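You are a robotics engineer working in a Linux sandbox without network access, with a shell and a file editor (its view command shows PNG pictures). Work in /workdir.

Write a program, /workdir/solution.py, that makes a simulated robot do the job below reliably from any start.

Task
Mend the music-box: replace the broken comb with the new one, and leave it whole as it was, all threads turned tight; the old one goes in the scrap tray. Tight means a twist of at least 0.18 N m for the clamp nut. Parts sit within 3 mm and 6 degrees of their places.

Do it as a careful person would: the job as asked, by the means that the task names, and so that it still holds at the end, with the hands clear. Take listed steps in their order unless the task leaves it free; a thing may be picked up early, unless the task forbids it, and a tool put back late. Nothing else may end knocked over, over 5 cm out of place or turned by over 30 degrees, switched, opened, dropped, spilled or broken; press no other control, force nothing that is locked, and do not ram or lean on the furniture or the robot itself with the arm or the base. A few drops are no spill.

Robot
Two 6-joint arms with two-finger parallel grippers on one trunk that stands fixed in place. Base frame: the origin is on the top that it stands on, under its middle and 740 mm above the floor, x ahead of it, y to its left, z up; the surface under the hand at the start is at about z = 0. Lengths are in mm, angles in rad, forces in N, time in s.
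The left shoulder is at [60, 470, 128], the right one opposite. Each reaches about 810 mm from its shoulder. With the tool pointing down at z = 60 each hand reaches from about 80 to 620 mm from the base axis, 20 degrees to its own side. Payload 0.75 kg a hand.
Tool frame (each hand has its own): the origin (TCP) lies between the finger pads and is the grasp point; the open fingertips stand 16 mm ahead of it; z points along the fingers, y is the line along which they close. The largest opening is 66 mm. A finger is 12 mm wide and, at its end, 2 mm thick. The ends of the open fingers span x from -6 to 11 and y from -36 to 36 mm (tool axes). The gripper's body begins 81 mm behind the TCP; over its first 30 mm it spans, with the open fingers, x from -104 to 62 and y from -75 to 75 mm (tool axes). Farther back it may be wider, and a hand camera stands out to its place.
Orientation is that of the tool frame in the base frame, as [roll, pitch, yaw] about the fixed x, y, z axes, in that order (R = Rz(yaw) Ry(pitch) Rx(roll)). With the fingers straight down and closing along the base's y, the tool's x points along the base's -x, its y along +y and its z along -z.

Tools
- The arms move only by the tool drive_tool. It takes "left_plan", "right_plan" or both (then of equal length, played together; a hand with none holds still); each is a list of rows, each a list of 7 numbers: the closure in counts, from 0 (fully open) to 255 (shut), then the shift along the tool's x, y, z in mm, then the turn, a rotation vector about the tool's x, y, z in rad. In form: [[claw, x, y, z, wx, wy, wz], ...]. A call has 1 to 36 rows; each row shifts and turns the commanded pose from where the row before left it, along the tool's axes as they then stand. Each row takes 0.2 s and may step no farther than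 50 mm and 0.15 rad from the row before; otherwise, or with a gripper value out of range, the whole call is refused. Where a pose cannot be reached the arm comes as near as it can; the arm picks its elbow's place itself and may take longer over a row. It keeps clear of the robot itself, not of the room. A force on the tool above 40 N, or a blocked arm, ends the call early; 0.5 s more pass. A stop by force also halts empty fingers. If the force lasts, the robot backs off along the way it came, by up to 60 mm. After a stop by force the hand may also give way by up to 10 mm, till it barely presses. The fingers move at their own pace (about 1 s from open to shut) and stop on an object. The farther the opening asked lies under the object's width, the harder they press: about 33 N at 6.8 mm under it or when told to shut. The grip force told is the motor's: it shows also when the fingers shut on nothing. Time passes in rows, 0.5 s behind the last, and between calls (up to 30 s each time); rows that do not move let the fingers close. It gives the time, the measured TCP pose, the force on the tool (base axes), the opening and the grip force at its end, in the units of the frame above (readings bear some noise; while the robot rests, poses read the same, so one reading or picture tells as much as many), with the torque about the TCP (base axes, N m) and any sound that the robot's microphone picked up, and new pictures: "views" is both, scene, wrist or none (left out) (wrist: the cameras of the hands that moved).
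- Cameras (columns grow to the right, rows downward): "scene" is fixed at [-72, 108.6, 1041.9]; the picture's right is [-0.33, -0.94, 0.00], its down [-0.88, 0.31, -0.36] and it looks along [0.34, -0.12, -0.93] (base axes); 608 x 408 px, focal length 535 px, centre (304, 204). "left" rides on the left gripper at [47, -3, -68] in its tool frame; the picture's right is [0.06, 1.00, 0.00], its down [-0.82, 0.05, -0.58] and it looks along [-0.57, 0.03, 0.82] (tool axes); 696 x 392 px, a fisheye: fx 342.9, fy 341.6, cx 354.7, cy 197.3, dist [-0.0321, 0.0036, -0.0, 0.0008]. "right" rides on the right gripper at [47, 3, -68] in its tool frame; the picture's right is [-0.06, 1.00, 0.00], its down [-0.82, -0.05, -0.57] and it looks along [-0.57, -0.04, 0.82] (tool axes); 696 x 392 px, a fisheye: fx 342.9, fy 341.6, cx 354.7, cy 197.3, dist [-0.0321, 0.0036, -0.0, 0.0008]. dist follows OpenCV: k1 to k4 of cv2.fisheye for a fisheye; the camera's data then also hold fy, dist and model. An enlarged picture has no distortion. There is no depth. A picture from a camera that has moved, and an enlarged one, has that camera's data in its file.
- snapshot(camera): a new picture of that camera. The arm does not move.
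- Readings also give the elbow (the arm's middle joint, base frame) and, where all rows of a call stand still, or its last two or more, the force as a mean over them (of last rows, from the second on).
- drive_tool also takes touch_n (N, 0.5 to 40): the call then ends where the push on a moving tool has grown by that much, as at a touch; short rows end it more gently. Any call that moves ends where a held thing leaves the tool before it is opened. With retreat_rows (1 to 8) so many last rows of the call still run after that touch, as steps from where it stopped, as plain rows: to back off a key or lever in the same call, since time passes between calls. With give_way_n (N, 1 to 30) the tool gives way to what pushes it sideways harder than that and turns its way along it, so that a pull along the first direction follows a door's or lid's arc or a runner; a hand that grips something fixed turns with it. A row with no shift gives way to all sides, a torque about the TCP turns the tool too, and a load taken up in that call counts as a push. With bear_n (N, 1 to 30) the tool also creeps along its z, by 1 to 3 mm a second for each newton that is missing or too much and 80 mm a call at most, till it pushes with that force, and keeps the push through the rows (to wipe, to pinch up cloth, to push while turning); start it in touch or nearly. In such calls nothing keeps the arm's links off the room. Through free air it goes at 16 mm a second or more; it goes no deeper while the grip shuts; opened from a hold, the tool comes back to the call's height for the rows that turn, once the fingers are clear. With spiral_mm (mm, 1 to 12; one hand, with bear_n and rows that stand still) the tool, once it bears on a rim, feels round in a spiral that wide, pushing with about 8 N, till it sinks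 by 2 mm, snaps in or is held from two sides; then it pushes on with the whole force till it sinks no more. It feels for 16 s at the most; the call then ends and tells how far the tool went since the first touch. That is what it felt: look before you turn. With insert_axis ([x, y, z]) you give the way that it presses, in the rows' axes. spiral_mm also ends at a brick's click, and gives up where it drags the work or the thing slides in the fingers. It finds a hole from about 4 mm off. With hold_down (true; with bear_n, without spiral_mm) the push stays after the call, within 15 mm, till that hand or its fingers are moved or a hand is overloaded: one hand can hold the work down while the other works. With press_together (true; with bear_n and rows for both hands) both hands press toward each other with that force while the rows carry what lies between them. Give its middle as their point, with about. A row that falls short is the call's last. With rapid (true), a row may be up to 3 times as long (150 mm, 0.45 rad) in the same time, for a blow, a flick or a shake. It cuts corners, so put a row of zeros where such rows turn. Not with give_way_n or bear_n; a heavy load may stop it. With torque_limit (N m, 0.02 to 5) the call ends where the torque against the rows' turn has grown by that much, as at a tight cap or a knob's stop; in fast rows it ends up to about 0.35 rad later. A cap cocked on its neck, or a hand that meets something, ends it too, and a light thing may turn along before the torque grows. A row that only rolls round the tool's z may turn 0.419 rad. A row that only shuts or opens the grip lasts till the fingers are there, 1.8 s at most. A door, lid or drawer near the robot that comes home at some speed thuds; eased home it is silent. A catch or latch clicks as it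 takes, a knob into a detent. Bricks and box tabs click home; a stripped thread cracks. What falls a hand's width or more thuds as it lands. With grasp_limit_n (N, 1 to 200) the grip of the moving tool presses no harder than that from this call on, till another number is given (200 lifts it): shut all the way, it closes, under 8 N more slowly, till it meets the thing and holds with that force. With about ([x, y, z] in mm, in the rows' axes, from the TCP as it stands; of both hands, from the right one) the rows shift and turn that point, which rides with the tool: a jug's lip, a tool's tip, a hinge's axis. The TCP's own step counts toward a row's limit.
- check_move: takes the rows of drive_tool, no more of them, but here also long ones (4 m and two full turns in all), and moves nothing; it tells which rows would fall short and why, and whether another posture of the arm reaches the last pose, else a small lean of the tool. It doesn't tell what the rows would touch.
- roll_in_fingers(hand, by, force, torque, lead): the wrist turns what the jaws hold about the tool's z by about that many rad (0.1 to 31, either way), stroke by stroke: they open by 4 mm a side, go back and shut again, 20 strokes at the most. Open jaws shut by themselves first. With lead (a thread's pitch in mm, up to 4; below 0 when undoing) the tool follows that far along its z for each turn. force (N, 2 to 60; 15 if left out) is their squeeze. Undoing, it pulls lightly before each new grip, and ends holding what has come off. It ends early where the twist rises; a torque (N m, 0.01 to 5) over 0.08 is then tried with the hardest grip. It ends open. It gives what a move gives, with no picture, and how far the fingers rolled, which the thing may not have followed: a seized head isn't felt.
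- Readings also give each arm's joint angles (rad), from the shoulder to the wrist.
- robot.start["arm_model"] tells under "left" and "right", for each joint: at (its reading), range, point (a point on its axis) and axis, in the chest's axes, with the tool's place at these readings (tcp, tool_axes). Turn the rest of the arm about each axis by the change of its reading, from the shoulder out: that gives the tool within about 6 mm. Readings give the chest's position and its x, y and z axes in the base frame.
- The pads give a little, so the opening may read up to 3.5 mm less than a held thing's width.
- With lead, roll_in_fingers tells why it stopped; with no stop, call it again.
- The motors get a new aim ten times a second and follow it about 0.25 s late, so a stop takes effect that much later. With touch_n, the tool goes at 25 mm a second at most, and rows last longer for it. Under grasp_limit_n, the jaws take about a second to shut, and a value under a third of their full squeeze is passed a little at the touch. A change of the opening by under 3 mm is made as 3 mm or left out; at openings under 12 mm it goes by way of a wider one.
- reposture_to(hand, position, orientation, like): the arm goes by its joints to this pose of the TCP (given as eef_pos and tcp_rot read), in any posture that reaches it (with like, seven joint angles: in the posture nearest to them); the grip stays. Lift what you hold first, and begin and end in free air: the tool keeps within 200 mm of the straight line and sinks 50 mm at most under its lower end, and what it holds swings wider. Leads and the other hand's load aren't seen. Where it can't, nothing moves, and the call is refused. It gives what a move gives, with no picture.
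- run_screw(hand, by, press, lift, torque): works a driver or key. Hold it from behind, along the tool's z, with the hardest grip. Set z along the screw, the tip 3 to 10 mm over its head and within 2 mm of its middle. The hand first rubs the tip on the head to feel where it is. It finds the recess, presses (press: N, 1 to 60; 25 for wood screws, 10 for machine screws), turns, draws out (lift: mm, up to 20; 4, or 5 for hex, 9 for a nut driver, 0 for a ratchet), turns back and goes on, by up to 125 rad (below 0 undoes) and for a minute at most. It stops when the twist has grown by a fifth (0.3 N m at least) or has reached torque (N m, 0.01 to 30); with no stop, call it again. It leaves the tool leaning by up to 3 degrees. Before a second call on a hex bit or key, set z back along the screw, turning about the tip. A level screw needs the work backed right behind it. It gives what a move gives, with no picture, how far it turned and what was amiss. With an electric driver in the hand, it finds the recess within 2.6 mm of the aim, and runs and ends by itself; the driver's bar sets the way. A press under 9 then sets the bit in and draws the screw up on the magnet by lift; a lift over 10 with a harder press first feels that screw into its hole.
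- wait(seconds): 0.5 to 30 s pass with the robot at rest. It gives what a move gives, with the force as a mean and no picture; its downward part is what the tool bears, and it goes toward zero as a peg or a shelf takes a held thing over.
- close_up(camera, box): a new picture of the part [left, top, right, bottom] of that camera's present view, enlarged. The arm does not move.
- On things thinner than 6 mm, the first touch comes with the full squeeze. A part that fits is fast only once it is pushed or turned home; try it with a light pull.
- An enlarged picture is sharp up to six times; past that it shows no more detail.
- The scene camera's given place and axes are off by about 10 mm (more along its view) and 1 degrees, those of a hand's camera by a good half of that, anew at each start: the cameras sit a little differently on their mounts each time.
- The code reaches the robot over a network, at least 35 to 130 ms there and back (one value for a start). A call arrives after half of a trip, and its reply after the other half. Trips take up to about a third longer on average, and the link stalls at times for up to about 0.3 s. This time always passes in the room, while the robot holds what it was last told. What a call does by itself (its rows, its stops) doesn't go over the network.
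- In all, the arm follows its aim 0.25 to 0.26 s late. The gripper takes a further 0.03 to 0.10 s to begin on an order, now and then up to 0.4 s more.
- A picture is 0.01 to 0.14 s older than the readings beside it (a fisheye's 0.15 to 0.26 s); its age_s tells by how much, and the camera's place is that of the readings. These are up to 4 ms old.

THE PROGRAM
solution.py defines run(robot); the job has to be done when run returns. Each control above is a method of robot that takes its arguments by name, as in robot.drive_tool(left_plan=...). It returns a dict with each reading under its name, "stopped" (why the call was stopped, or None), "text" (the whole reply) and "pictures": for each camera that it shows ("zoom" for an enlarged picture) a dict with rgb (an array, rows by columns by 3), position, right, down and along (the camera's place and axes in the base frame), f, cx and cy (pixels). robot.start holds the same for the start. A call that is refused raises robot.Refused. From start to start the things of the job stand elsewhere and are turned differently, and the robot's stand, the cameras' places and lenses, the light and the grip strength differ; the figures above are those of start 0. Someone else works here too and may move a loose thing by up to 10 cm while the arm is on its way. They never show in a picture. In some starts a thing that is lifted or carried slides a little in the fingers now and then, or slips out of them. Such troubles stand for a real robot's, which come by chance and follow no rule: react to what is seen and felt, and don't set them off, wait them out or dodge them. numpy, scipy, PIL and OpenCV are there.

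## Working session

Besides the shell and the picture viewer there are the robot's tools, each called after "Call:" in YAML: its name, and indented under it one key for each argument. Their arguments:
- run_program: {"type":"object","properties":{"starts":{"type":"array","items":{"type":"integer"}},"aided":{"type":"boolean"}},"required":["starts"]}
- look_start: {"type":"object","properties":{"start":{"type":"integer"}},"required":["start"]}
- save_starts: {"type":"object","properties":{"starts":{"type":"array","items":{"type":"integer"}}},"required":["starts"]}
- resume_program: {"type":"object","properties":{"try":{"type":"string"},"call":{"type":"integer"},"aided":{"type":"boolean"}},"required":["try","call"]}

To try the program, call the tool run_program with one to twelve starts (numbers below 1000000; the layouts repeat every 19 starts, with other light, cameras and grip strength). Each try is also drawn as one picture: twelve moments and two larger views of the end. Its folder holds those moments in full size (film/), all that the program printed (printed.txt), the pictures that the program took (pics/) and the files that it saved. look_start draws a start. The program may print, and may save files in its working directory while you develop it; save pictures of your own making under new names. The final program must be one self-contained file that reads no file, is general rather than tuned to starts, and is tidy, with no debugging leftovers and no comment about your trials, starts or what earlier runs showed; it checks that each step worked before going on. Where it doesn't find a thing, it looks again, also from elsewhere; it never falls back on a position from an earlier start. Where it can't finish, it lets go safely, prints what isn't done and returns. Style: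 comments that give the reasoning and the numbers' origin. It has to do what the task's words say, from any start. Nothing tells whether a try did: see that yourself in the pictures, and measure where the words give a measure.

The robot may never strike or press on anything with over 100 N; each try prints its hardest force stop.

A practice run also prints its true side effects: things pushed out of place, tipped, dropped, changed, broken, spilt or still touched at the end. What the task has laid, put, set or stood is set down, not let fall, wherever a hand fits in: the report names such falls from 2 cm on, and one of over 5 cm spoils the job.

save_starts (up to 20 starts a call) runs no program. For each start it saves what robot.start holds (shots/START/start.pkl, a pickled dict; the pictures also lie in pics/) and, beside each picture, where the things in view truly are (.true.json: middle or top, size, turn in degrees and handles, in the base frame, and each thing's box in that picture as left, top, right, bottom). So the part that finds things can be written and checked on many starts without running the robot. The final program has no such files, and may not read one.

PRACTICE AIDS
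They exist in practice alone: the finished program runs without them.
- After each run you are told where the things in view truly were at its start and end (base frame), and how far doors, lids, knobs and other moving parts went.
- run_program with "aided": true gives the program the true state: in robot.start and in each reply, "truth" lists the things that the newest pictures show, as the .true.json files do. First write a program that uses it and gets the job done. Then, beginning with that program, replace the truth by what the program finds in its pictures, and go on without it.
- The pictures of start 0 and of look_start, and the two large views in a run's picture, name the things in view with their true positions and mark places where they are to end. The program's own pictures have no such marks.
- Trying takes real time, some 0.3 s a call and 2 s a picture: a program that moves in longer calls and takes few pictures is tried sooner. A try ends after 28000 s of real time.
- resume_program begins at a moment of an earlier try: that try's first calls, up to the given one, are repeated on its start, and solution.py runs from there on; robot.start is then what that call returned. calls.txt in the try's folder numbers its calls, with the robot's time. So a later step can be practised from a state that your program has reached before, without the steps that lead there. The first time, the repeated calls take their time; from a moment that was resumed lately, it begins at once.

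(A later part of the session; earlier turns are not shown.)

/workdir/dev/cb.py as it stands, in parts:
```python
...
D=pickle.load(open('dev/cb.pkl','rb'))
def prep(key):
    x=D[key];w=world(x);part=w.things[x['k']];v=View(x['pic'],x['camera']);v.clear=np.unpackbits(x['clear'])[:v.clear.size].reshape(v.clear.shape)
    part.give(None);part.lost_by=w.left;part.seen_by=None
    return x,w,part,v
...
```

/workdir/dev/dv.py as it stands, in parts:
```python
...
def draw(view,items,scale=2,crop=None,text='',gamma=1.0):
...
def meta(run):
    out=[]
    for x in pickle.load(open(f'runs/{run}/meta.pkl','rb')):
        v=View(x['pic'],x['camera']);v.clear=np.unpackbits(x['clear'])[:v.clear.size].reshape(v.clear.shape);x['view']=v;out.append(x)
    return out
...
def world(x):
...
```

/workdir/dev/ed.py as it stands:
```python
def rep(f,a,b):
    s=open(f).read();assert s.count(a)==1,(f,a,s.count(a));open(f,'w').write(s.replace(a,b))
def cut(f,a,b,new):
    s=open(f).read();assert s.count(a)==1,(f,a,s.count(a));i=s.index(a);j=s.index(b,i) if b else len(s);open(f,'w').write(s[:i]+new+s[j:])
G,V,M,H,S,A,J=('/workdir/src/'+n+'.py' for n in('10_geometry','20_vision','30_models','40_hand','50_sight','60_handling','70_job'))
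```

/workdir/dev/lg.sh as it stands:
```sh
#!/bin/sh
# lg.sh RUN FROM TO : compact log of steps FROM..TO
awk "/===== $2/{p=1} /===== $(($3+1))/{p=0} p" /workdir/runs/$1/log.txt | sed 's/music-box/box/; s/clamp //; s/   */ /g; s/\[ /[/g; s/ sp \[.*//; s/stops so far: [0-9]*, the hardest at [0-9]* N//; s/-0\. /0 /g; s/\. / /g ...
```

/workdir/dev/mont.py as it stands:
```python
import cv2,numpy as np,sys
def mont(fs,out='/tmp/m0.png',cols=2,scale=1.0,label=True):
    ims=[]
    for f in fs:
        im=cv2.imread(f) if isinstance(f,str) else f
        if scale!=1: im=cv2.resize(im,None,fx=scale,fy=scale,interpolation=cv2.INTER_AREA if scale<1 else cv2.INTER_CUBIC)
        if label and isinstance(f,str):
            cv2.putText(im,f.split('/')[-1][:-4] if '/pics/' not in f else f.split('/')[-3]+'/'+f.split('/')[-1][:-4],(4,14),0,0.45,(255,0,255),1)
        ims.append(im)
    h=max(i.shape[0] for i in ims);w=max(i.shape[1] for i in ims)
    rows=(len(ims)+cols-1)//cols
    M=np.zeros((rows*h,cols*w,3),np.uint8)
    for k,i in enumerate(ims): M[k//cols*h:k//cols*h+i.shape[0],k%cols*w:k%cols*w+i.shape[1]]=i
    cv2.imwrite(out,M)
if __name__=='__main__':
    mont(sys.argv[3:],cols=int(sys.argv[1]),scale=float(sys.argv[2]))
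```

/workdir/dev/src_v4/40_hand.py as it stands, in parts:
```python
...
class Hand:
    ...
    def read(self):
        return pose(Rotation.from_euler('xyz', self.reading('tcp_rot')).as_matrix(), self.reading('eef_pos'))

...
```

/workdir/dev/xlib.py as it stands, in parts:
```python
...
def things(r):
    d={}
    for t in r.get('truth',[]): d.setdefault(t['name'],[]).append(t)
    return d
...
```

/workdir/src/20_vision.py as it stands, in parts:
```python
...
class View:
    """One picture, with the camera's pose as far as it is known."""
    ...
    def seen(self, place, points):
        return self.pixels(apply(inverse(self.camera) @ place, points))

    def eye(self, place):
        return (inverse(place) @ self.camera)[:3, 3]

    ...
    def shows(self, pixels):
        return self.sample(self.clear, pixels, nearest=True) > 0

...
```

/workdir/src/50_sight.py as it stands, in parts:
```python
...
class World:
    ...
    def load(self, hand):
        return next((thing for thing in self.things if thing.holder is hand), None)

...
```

Call:
run_program:
  starts: [0,2,8,11,15,5]
  aided: true

```text
start 0: the program ran to its end; ended at 772 s after 533 calls; force stops 0; side effects: none; picture: runs/048_start0/film.png
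truly, at the start (base frame, mm): musical box middle [203.0, -20.0, 40.0], turned -65.0 degrees; new comb middle [418.0, -257.0, 5.0], turned -79.0 degrees; clamp bar middle [170.0, -35.0, 56.0], turned -65.0 degrees; clamp nut middle [153.0, 3.0, 67.0], turned -65.0 degrees; clamp nut middle [188.0, -73.0, 67.0], turned -65.0 degrees; broken comb middle [190.0, -26.0, 47.0], turned -65.0 degrees; scrap tray inside top [280.0, 303.0, 4.0], turned -104.0 degrees; scrap tray middle [280.0, 303.0, 13.0], turned -104.0 degrees; leaflet middle [610.0, 67.0, 133.0], turned -81.0 degrees
truly, at the end (base frame, mm): musical box middle [203.0, -20.0, 40.0], turned -65.0 degrees; new comb middle [189.0, -25.0, 47.0], turned -65.0 degrees; clamp bar middle [170.0, -34.0, 56.0], turned -65.0 degrees; clamp nut middle [130.0, 53.0, 33.0], turned 95.0 degrees; clamp nut middle [210.0, -121.0, 33.0], turned -54.0 degrees; broken comb middle [281.0, 313.0, 9.0], turned 76.0 degrees; scrap tray inside top [280.0, 303.0, 4.0], turned -104.0 degrees; scrap tray middle [280.0, 303.0, 13.0], turned -104.0 degrees
[3@210] FORCED DROP clamp bar 9 10 box frame [ 108. -142.   43.] 0
[3@212] Trouble: the clamp bar has slipped out of the right hand.
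[4@258] FORCED DROP broken comb 12 25 box frame [-104.  121.   93.] 65
[4@260] Trouble: the broken comb has slipped out of the left hand.
[4@304] Trouble: the jaws shut to 0.0 mm on the broken comb.
[5@386] FORCED DROP new comb 6 16 box frame [222.  59. 102.] -11
[5@388] Trouble: the new comb has slipped out of the right hand.
[6@477] FORCED DROP clamp bar 5 8 box frame [ 98. -71.  91.] -1
[6@479] Trouble: the clamp bar has slipped out of the right hand.

start 2: the program ran to its end; ended at 2355 s after 1495 calls; force stops 11, the hardest at 56 N; side effects: none; picture: runs/048_start2/film.png
truly, at the start (base frame, mm): musical box middle [208.0, 96.0, 40.0], turned -88.0 degrees; new comb middle [278.0, -145.0, 5.0], turned -20.0 degrees; clamp bar middle [172.0, 95.0, 56.0], turned -88.0 degrees; clamp nut middle [170.0, 137.0, 67.0], turned -88.0 degrees; clamp nut middle [173.0, 53.0, 67.0], turned -88.0 degrees; broken comb middle [193.0, 96.0, 47.0], turned -88.0 degrees; scrap tray inside top [311.0, 406.0, 4.0], turned -73.0 degrees; leaflet middle [508.0, 12.0, 133.0], turned -92.0 degrees; scrap tray middle [311.0, 406.0, 13.0], turned -73.0 degrees
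truly, at the end (base frame, mm): musical box middle [208.0, 96.0, 40.0], turned -88.0 degrees; new comb middle [192.0, 97.0, 47.0], turned -89.0 degrees; clamp bar middle [114.0, 237.0, 11.0], turned -102.0 degrees; clamp nut middle [209.0, 194.0, 33.0], turned 61.0 degrees; clamp nut middle [172.0, 5.0, 33.0], turned 53.0 degrees; broken comb middle [299.0, 413.0, 9.0], turned 105.0 degrees; scrap tray inside top [312.0, 407.0, 4.0], turned -73.0 degrees; scrap tray middle [312.0, 407.0, 13.0], turned -73.0 degrees
[3@203] FORCED DROP clamp bar 2 10 box frame [-10. -48.  90.] 1
[3@205] Trouble: the clamp bar has slipped out of the left hand.
[4@237] Trouble: the broken comb is not square in the fingers.
[4@269] FORCED DROP broken comb 24 33 box frame [-221.  126.   86.] 144
[4@271] Trouble: the broken comb has slipped out of the left hand.
[5@347] FORCED DROP new comb 7 14 box frame [146.  13. 103.] 35
[5@349] Trouble: the new comb has slipped out of the right hand.
[5@369] Trouble: the new comb could not be gripped as it lay, so it has been dragged away from there.
[5@416] Trouble: the jaws shut to 0.0 mm on the new comb.
[5@463] Trouble: the jaws shut to 0.0 mm on the new comb.
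[5@498] Trouble: the jaws shut to 0.0 mm on the new comb.
[5@520] Trouble: the new comb could not be gripped as it lay, so it has been dragged away from there.
[6@607] FORCED DROP clamp bar 7 8 box frame [-90. -37.  91.] 0
[6@609] Trouble: the clamp bar has slipped out of the left hand.
[6@634] Trouble: the clamp bar could not be gripped as it lay, so it has been dragged away from there.
[6@747] Trouble: the clamp bar is nowhere to be seen.
[6@808] Trouble: the clamp bar could not be gripped as it lay, so it has been dragged away from there.
[6@889] Trouble: the clamp bar could not be gripped as it lay, so it has been dragged away from there.
[6@986] Trouble: the clamp bar is nowhere to be seen.
[6@1072] Trouble: the clamp bar is nowhere to be seen.
[6@1156] Trouble: the jaws shut to 0.0 mm on the clamp bar.
[6@1219] Trouble: the clamp bar could not be gripped as it lay, so it has been dragged away from there.
[6@1310] Trouble: the clamp bar is nowhere to be seen.
[6@1399] Trouble: the clamp bar is nowhere to be seen.
[6@1494] Trouble: the clamp bar is nowhere to be seen.
[6@1494] GAVE UP

start 8: the program ran to its end; ended at 3487 s after 2263 calls; force stops 0; side effects: none; picture: runs/048_start8/film.png
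truly, at the start (base frame, mm): musical box middle [263.0, -7.0, 40.0], turned -95.0 degrees; new comb middle [190.0, -283.0, 5.0], turned -45.0 degrees; clamp bar middle [227.0, -4.0, 56.0], turned -95.0 degrees; clamp nut middle [231.0, 38.0, 67.0], turned -95.0 degrees; clamp nut middle [224.0, -46.0, 67.0], turned -95.0 degrees; broken comb middle [249.0, -5.0, 47.0], turned -95.0 degrees; scrap tray inside top [319.0, 322.0, 4.0], turned -65.0 degrees; leaflet middle [547.0, -37.0, 133.0], turned -90.0 degrees; scrap tray middle [319.0, 322.0, 13.0], turned -65.0 degrees
truly, at the end (base frame, mm): musical box middle [263.0, -7.0, 40.0], turned -95.0 degrees; new comb middle [249.0, -5.0, 47.0], turned -95.0 degrees; clamp bar middle [185.0, 105.0, 11.0], turned -93.0 degrees; clamp nut middle [235.0, 99.0, 33.0], turned 39.0 degrees; clamp nut middle [219.0, -99.0, 33.0], turned -122.0 degrees; broken comb middle [307.0, 345.0, 9.0], turned -65.0 degrees; scrap tray inside top [319.0, 322.0, 4.0], turned -65.0 degrees; scrap tray middle [319.0, 322.0, 13.0], turned -65.0 degrees
[3@217] Trouble: the clamp bar has slipped out of the left hand.
[3@258] FORCED DROP clamp bar 7 14 box frame [-95. -91.  77.] 2
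[3@260] Trouble: the clamp bar has slipped out of the left hand.
[3@341] Trouble: the clamp bar is nowhere to be seen.
[3@436] Trouble: the clamp bar is nowhere to be seen.
[3@535] Trouble: the jaws shut to 0.0 mm on the clamp bar.
[3@616] Trouble: the clamp bar is nowhere to be seen.
[3@809] Trouble: the left hand does not get to the clamp bar.
[3@869] Trouble: the clamp bar could not be gripped as it lay, so it has been dragged away from there.
[4@911] FORCED DROP broken comb 19 20 box frame [-361.   44.   87.] 30
[4@913] Trouble: the broken comb has slipped out of the left hand.
[5@956] FORCED DROP new comb 6 13 box frame [171. -52.  61.] 28
[5@958] Trouble: the new comb has slipped out of the right hand.
[5@980] Trouble: the new comb could not be gripped as it lay, so it has been dragged away from there.
[5@1002] Trouble: the new comb could not be gripped as it lay, so it has been dragged away from there.
[6@1119] FORCED DROP clamp bar 3 7 box frame [-89. -91.  85.] 3
[6@1121] Trouble: the clamp bar has slipped out of the left hand.
[6@1218] Trouble: the clamp bar is nowhere to be seen.
[6@1323] Trouble: the clamp bar is nowhere to be seen.
[6@1436] Trouble: the clamp bar is nowhere to be seen.
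[6@1544] Trouble: the clamp bar is nowhere to be seen.
[6@1657] Trouble: the clamp bar is nowhere to be seen.
[6@1755] Trouble: the clamp bar is nowhere to be seen.
[6@1857] Trouble: the clamp bar is nowhere to be seen.
[6@1949] Trouble: the clamp bar is nowhere to be seen.
[6@2057] Trouble: the clamp bar is nowhere to be seen.
[6@2170] Trouble: the clamp bar is nowhere to be seen.
[6@2262] Trouble: the clamp bar is nowhere to be seen.
[6@2262] GAVE UP

start 11: the program ran to its end; ended at 1814 s after 1193 calls; force stops 0; side effects: none; picture: runs/048_start11/film.png
truly, at the start (base frame, mm): musical box middle [293.0, 14.0, 40.0], turned -46.0 degrees; new comb middle [232.0, -317.0, 5.0], turned 130.0 degrees; clamp bar middle [267.0, -11.0, 56.0], turned -46.0 degrees; clamp nut middle [238.0, 19.0, 67.0], turned -46.0 degrees; clamp nut middle [296.0, -42.0, 67.0], turned -46.0 degrees; broken comb middle [283.0, 3.0, 47.0], turned -46.0 degrees; scrap tray inside top [243.0, 359.0, 4.0], turned -117.0 degrees; leaflet middle [573.0, 35.0, 133.0], turned -88.0 degrees; scrap tray middle [243.0, 359.0, 13.0], turned -117.0 degrees
truly, at the end (base frame, mm): musical box middle [293.0, 14.0, 40.0], turned -46.0 degrees; new comb middle [283.0, 3.0, 47.0], turned -47.0 degrees; clamp bar middle [275.0, -90.0, 11.0], turned -46.0 degrees; clamp nut middle [201.0, 59.0, 33.0], turned 131.0 degrees; clamp nut middle [325.0, -71.0, 33.0], turned -48.0 degrees; broken comb middle [244.0, 365.0, 9.0], turned 63.0 degrees; scrap tray inside top [243.0, 359.0, 4.0], turned -117.0 degrees; scrap tray middle [243.0, 359.0, 13.0], turned -117.0 degrees
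[3@216] FORCED DROP clamp bar 4 8 box frame [ -0. -88.  94.] 0
[3@218] Trouble: the clamp bar has slipped out of the right hand.
[4@267] FORCED DROP broken comb 9 20 box frame [-102.   95.   95.] 45
[4@269] Trouble: the broken comb has slipped out of the left hand.
[5@361] FORCED DROP new comb 32 31 box frame [ 56. -17.  96.] 0
[5@363] Trouble: the new comb has slipped out of the right hand.
[6@451] FORCED DROP clamp bar 6 9 box frame [ 68. -64.  98.] 3
[6@453] Trouble: the clamp bar has slipped out of the right hand.
[6@475] Trouble: the clamp bar could not be gripped as it lay, so it has been dragged away from there.
[6@547] Trouble: the clamp bar is nowhere to be seen.
[6@621] Trouble: the clamp bar is nowhere to be seen.
[6@692] Trouble: the clamp bar is nowhere to be seen.
[6@766] Trouble: the clamp bar is nowhere to be seen.
[6@834] Trouble: the clamp bar is nowhere to be seen.
[6@908] Trouble: the clamp bar is nowhere to be seen.
[6@979] Trouble: the clamp bar is nowhere to be seen.
[6@1047] Trouble: the clamp bar is nowhere to be seen.
[6@1121] Trouble: the clamp bar is nowhere to be seen.
[6@1192] Trouble: the clamp bar is nowhere to be seen.
[6@1192] GAVE UP

start 15: the program ran to its end; ended at 743 s after 492 calls; force stops 0; side effects: none; picture: runs/048_start15/film.png
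truly, at the start (base frame, mm): musical box middle [225.0, -82.0, 40.0], turned -131.0 degrees; new comb middle [259.0, -342.0, 5.0], turned 16.0 degrees; clamp bar middle [198.0, -58.0, 56.0], turned -131.0 degrees; clamp nut middle [225.0, -26.0, 67.0], turned -131.0 degrees; clamp nut middle [170.0, -90.0, 67.0], turned -131.0 degrees; broken comb middle [214.0, -72.0, 47.0], turned -131.0 degrees; scrap tray inside top [374.0, 297.0, 4.0], turned -77.0 degrees; leaflet middle [570.0, -115.0, 133.0], turned -87.0 degrees; scrap tray middle [374.0, 297.0, 13.0], turned -77.0 degrees
truly, at the end (base frame, mm): musical box middle [225.0, -84.0, 40.0], turned -130.0 degrees; new comb middle [213.0, -75.0, 47.0], turned -131.0 degrees; clamp bar middle [196.0, -61.0, 56.0], turned -131.0 degrees; clamp nut middle [258.0, 11.0, 33.0], turned -179.0 degrees; clamp nut middle [132.0, -133.0, 33.0], turned -177.0 degrees; broken comb middle [363.0, 322.0, 9.0], turned -86.0 degrees; scrap tray inside top [370.0, 313.0, 4.0], turned -81.0 degrees; scrap tray middle [370.0, 313.0, 13.0], turned -81.0 degrees; leaflet middle [570.0, -115.0, 133.0], turned -87.0 degrees
[3@202] FORCED DROP clamp bar 4 10 box frame [-43. -73.  91.] -2
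[3@204] Trouble: the clamp bar has slipped out of the left hand.
[4@246] FORCED DROP broken comb 13 23 box frame [-224.  -84.   91.] 21
[4@248] Trouble: the broken comb has slipped out of the left hand.
[4@270] Trouble: the broken comb could not be gripped as it lay, so it has been dragged away from there.
[4@306] Trouble: the broken comb has slipped out of the left hand.
[5@344] FORCED DROP new comb 40 50 box frame [177. 234.  20.] -101
[5@346] Trouble: the new comb has slipped out of the right hand.
[6@433] FORCED DROP clamp bar 3 11 box frame [ -13. -118.   70.] 12
[6@435] Trouble: the clamp bar has slipped out of the right hand.

start 5: the program ran to its end; ended at 807 s after 593 calls; force stops 2, the hardest at 54 N; side effects: none; picture: runs/048_start5/film.png
truly, at the start (base frame, mm): musical box middle [268.0, -22.0, 40.0], turned -75.0 degrees; new comb middle [413.0, -294.0, 5.0], turned -124.0 degrees; clamp bar middle [234.0, -31.0, 56.0], turned -75.0 degrees; clamp nut middle [223.0, 9.0, 67.0], turned -75.0 degrees; clamp nut middle [245.0, -72.0, 67.0], turned -75.0 degrees; broken comb middle [254.0, -25.0, 47.0], turned -75.0 degrees; scrap tray inside top [208.0, 303.0, 4.0], turned -80.0 degrees; leaflet middle [560.0, 23.0, 133.0], turned -100.0 degrees; scrap tray middle [208.0, 303.0, 13.0], turned -80.0 degrees
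truly, at the end (base frame, mm): musical box middle [268.0, -21.0, 40.0], turned -75.0 degrees; new comb middle [254.0, -26.0, 47.0], turned -76.0 degrees; clamp bar middle [233.0, -30.0, 56.0], turned -75.0 degrees; clamp nut middle [209.0, 61.0, 33.0], turned 51.0 degrees; clamp nut middle [258.0, -124.0, 33.0], turned -60.0 degrees; broken comb middle [204.0, 312.0, 9.0], turned 100.0 degrees; scrap tray inside top [208.0, 303.0, 4.0], turned -80.0 degrees; scrap tray middle [208.0, 303.0, 13.0], turned -80.0 degrees
[3@209] FORCED DROP clamp bar 8 10 box frame [  94. -125.   49.] -1
[3@211] Trouble: the clamp bar has slipped out of the right hand.
[4@254] FORCED DROP broken comb 26 30 box frame [-275.   31.   88.] 155
[4@256] Trouble: the broken comb has slipped out of the left hand.
[5@332] FORCED DROP new comb 8 13 box frame [140.  22. 105.] -17
[5@334] Trouble: the new comb has slipped out of the right hand.
[5@354] Trouble: the new comb could not be gripped as it lay, so it has been dragged away from there.
[5@401] Trouble: the jaws shut to 30.4 mm on the new comb.
[5@442] Trouble: the fingers have met something beside the new comb.
[6@529] FORCED DROP clamp bar 2 7 box frame [  94. -108.   70.] 1
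[6@531] Trouble: the clamp bar has slipped out of the right hand.
```

```bash
cd /workdir; python dev/cb_make.py 048_start0 048_start2 048_start5 048_start8 048_start11 048_start15 | sed 's/\.0//g; s/048_start//'; for s in 0 5 15; do grep "truth" runs/048_start$s/log.txt | tail -1 | grep -o "('clamp bar[^)]*)"; done
```

```text
0 29 clamp bar [117, -176, 4] -65 0 box [ 105. -144.    4.]
0 42 broken comb [303, 142, 5] -22 0 box [-105.  159.    5.]
0 54 broken comb [375, 103, 5] -23 0 box [-39. 208.   5.]
0 77 new comb [347, -191, 5] -77 0 box [216.  58.   5.]
0 103 clamp bar [94, -195, 4] -49 0 box [ 113. -173.    4.]
2 27 clamp bar [84, 99, 4] -85 180 box [  -7. -124.    4.]
2 44 broken comb [323, 352, 21] 65 17 box [-252.  124.   21.]
2 65 new comb [243, -73, 18] -27 11 box [170.  29.  18.]
2 70 new comb [240, -79, 17] -23 17 box [176.  26.  17.]
2 83 new comb [238, -85, 15] -19 17 box [183.  24.  15.]
2 96 new comb [202, -74, 15] -6 18 box [171. -12.  15.]
2 110 new comb [201, -75, 15] -5 17 box [172. -13.  15.]
2 135 clamp bar [142, 214, 30] -111 180 box [-120.  -62.   30.]
2 141 clamp bar [114, 237, 11] -102 90 box [-143.  -89.   11.]
5 29 clamp bar [169, -144, 4] -73 0 box [  92. -127.    4.]
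5 41 broken comb [214, 265, 20] 74 12 box [-291.   22.   20.]
5 62 new comb [364, -198, 16] -60 11 box [196.  47.  16.]
5 67 new comb [350, -218, 14] -57 16 box [212.  28.  14.]
5 80 new comb [350, -217, 14] -56 16 box [211.  28.  14.]
5 118 clamp bar [187, -140, 4] -74 0 box [  94. -109.    4.]
8 29 clamp bar [228, -3, 56] -95 0 box [ -1. -35.  56.]
8 40 clamp bar [169, 95, 11] -94 90 box [ -93. -103.   11.]
8 230 clamp bar [150, 97, 4] -96 0 box [ -94. -122.    4.]
8 242 broken comb [307, 345, 9] -65 0 box [-354.   13.    9.]
8 254 new comb [203, -185, 16] -47 15 box [183. -44.  16.]
8 259 new comb [195, -186, 15] -41 18 box [184. -52.  15.]
8 264 new comb [193, -187, 15] -41 17 box [185. -54.  15.]
8 297 clamp bar [185, 105, 11] -93 90 box [-105.  -87.   11.]
11 31 clamp bar [267, -12, 82] -46 1 box [  1. -37.  82.]
11 45 broken comb [283, 4, 47] -46 0 box [  0. -14.  47.]
11 71 new comb [232, -317, 5] 130 0 box [ 196. -274.    5.]
11 96 clamp bar [291, -78, 30] -44 180 box [ 65. -65.  30.]
11 101 clamp bar [275, -90, 11] -46 90 box [ 62. -85.  11.]
15 28 clamp bar [142, 34, 4] -116 180 box [ -37. -139.    4.]
15 40 broken comb [293, 148, 16] -109 20 box [-221.  -97.   16.]
15 45 broken comb [292, 148, 16] -109 19 box [-221.  -98.   16.]
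15 55 broken comb [363, 322, 9] -86 0 box [-400. -155.    9.]
15 65 new comb [324, -372, 5] 133 0 box [157. 261.   5.]
15 90 clamp bar [143, 35, 16] -116 180 box [ -38. -139.   16.]
176
('clamp bar', [170.0, -34.0, 56.0], -65.0, 0)
('clamp bar', [233.0, -30.0, 56.0], -75.0, 0)
('clamp bar', [196.0, -61.0, 56.0], -131.0, 180)
```

```bash
cd /workdir && for r in 2 5 8; do sh dev/lg.sh 048_start$r 5 5 | grep -B9 -A0 'dragged' | grep -v "see . box" | cut -c1-190; echo; done | head -50; cat > /tmp/a.py <<'E'
exec(open('dev/dv.py').read())
out=[]
def crop(run,i,name,r=70,size=300):
    M=meta(run);x=M[i];v=x['view'];w=world(x)
    c=None
    if 'fallen' in x and x['fallen'][1]: c=x['fallen'][1][0][2][:3,3]
    for k,p,s in x['fits']:
        if name in w.things[k].name: c=p[:3,3]
    if c is None: c=np.array([t for t in x['truth'] if name in t['name']][0]['centre'])
    px=v.seen(np.eye(4),c[None])[0];h=min(190,v.picture['f']*r/np.linalg.norm(v.camera[:3,3]-c));s=size/2/h;px=np.clip(px,[1.33*h,h],[696-1.33*h,392-h])
    return draw(v,[],s,(px[0]-1.33*h,px[1]-h,px[0]+1.33*h,px[1]+h),f'{run} {i}')[:size-2,:int(size*1.33)-2]
if __name__=='__main__':
  mont([crop(*a) for a in (('048_start0',30,'bar'),('048_start15',29,'bar'),('048_start2',28,'bar'),('048_start11',97,'bar'),('048_start11',101,'bar'),('048_start8',40,'bar'),('048_start2',66,'new',100),('048_start5',63,'new',100),('048_start8',255,'new',100))],cols=3)
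E
cp /tmp/a.py dev/crop.py; python /tmp/a.py
```

```text
 #66 fallen r new comb | 0.85 p0 [242 -66 14.] h-27 t11 | 0.85 p0 [242 -66 14.] h-27 t11 | 0.85 p0 [242 -66 14.] h-27 t11
 #67 t=524 part r new comb 0.85 n=85 [168.9 45 -28.3 2.5 12.1 61 ]
 #68 t=527 part r new comb 0.85 n=88 [168.8 44.8 -28.4 2.6 11.9 60.9]
 #69 t=531 part r new comb 0.81 n=80 [168.8 44.7 -28.4 2.4 11.9 60.9]
 [367 drive_tool] stopped in row 10 (right hand): TOUCH; CP now lies on the row's line, as far along as the tool got
!!!! Trouble: the new comb could not be gripped as it lay, so it has been dragged away from there.
--
 #106 fallen r new comb | 0.82 p0 [202 -67 11.] h-6 t18 | 0.82 p0 [202 -67 11.] h-6 t18 | 0.82 p0 [202 -67 11.] h-6 t18
 #107 t=729 part r new comb 0.88 n=120 [170.3 4.5 -30.9 16.1 12 82.1]
 #108 t=732 part r new comb 0.86 n=88 [170.3 4.5 -30.9 16.1 11.9 82.2]
 #109 t=737 part r new comb 0.83 n=84 [170.2 4.5 -30.9 15.8 11.6 82.2]
 [518 drive_tool] stopped in row 10 (right hand): TOUCH; CP now lies on the row's line, as far along as the tool got
!!!! Trouble: the new comb could not be gripped as it lay, so it has been dragged away from there.

 #63 fallen r new comb | 0.85 p0 [361 -192 11.] h-61 t11 | 0.85 p0 [361 -192 11.] h-61 t11 | 0.85 p0 [361 -192 11.] h-61 t11
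 #64 t=495 part r new comb 0.85 n=94 [195.1 60.9 -31 0.2 11.5 15.1]
 #65 t=498 part r new comb 0.84 n=92 [195.7 61 -30.4 -0.5 11.6 14.8]
 #66 t=502 part r new comb 0.80 n=86 [196.2 61.1 -30 -1.1 11.7 14.6]
 [352 drive_tool] stopped in row 10 (right hand): TOUCH; CP now lies on the row's line, as far along as the tool got
!!!! Trouble: the new comb could not be gripped as it lay, so it has been dragged away from there.

 #255 fallen r new comb | 0.82 p0 [200 -185 11.] h-48 t15 | 0.82 p0 [200 -185 11.] h-48 t15 | 0.82 p0 [200 -185 11.] h-48 t15
 #256 t=1376 part r new comb 0.86 n=87 [180.8 -30.4 -31.3 13.6 8.6 46.8]
 #257 t=1381 part r new comb 0.85 n=102 [180.9 -30.4 -31.4 12.9 8.6 46.8]
 #258 t=1386 part r new comb 0.81 n=92 [181.1 -30.3 -31.3 12.7 8.9 46.8]
 [978 drive_tool] stopped in row 10 (right hand): TOUCH; CP now lies on the row's line, as far along as the tool got
!!!! Trouble: the new comb could not be gripped as it lay, so it has been dragged away from there.
--
 #260 fallen r new comb | 0.81 p0 [192 -188 10.] h-42 t19 | 0.81 p0 [192 -188 10.] h-42 t19 | 0.81 p0 [192 -188 10.] h-42 t19
 #261 t=1414 part r new comb 0.88 n=114 [183.2 -38.7 -31.8 17.8 9 52.1]
 #262 t=1416 part r new comb 0.81 n=97 [183.2 -38.7 -31.8 17.4 8.9 52.1]
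 #263 t=1421 part r new comb 0.80 n=84 [183.2 -38.8 -31.9 17.1 8.2 52.1]
 [1000 drive_tool] stopped in row 8 (right hand): TOUCH; CP now lies on the row's line, as far along as the tool got
!!!! Trouble: the new comb could not be gripped as it lay, so it has been dragged away from there.
bash: 12920 Killed                     python /tmp/a.py
```

View /tmp/m0.png

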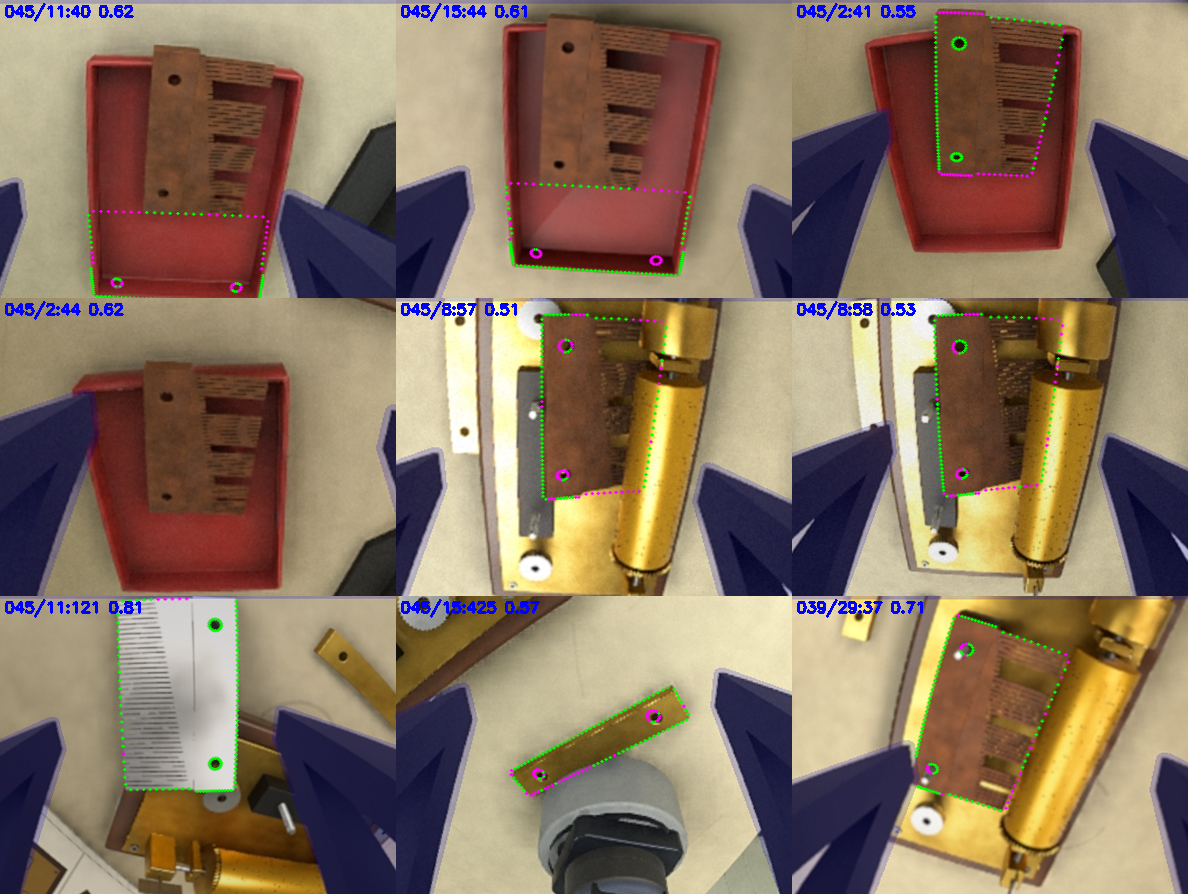

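```bash
cd /workdir && python - <<'E'
exec(open('dev/ed.py').read())
rep('dev/crop.py',"M=meta(run);x=M[i];v=x['view'];w=world(x)","x=pickle.load(open(f'runs/{run}/meta.pkl','rb'))[i];v=View(x['pic'],x['camera']);w=world(x)")
E
python dev/crop.py; grep -A3 "\[367 drive_tool\]" runs/048_start2/log.txt | cut -c1-200; sed -n '365,370p' runs/048_start2/calls.txt
```

```text
   [367 drive_tool] stopped in row 10 (right hand): TOUCH; CP now lies on the row's line, as far along as the tool got
!!!! Trouble: the new comb could not be gripped as it lay, so it has been dragged away from there.
  #70 t=551 see r music-box 0.78 n=298 d [ 1.5 -2.4  1.2  0.  -0.2  0.6] tcp [183.   48.5 210. ] sp [0.53 0.6  0.57]
  #70 fallen r new comb | 0.83 p0 [241. -71.  14.] h-23 t18 | 0.83 p0 [241. -71.  14.] h-23 t18 | 0.83 p0 [241. -71.  14.] h-23 t18
365 531.5 s snapshot
366 533.0 s drive_tool
367 535.7 s drive_tool
368 541.3 s drive_tool
369 543.0 s drive_tool
370 544.6 s drive_tool
```

View /tmp/m0.png

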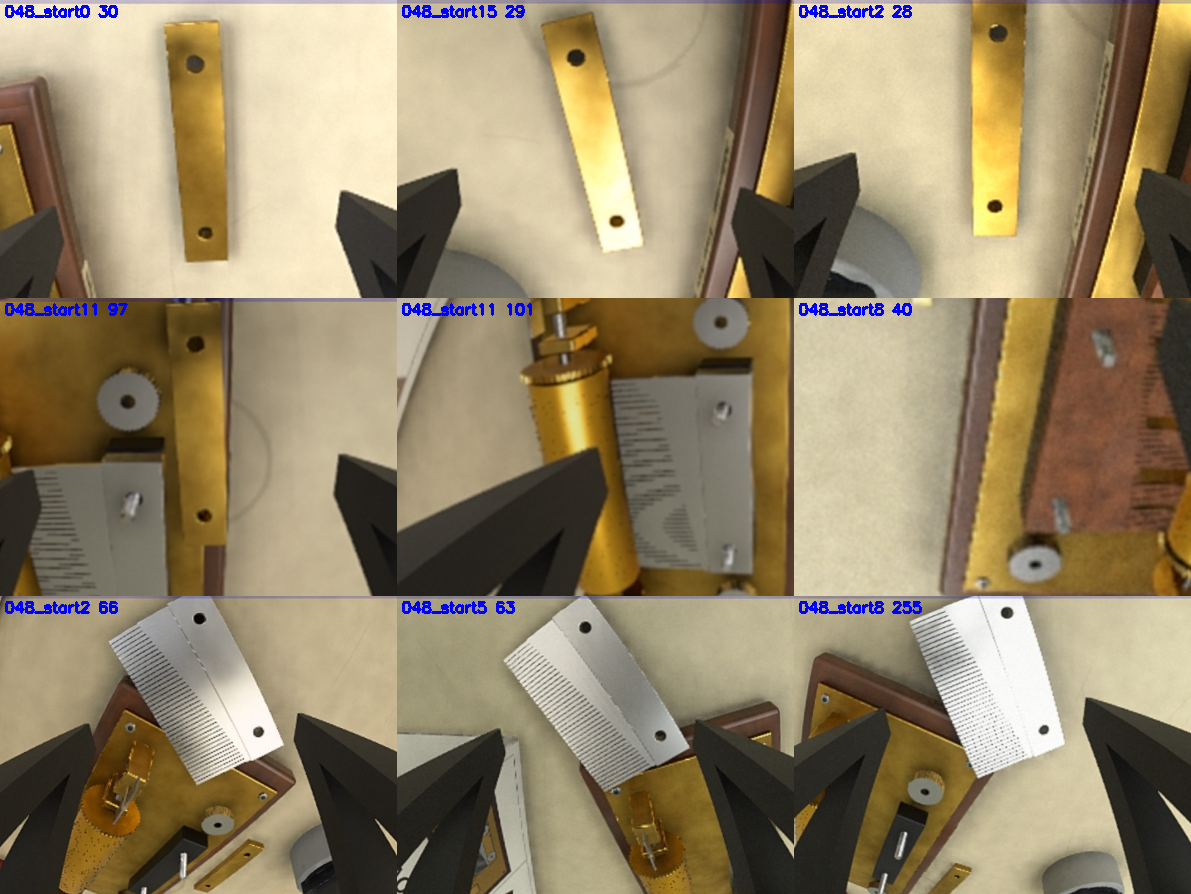

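```bash
cd /workdir && cat > /tmp/a.py <<'E'
exec(open('dev/cb.py').read().split("if __name__")[0])
out=[]
for key in D:
    if D[key]['true'][1]==90:
        x,w,part,v=prep(key);t=x['true'];px=v.seen(np.eye(4),t[0][None])
        if not v.shows(px)[0]: continue
        c=px[0];h=min(190,v.picture['f']*70/np.linalg.norm(v.camera[:3,3]-t[0]));s=110/h;c=np.clip(c,[1.33*h,h],[696-1.33*h,392-h])
        out.append(draw(v,[],s,(c[0]-1.33*h,c[1]-h,c[0]+1.33*h,c[1]+h),f'{key[0][9:]} {key[1]}')[:218,:290])
print(len(out));mont(out[:12],cols=4)
E
python /tmp/a.py
```

```text
17
```

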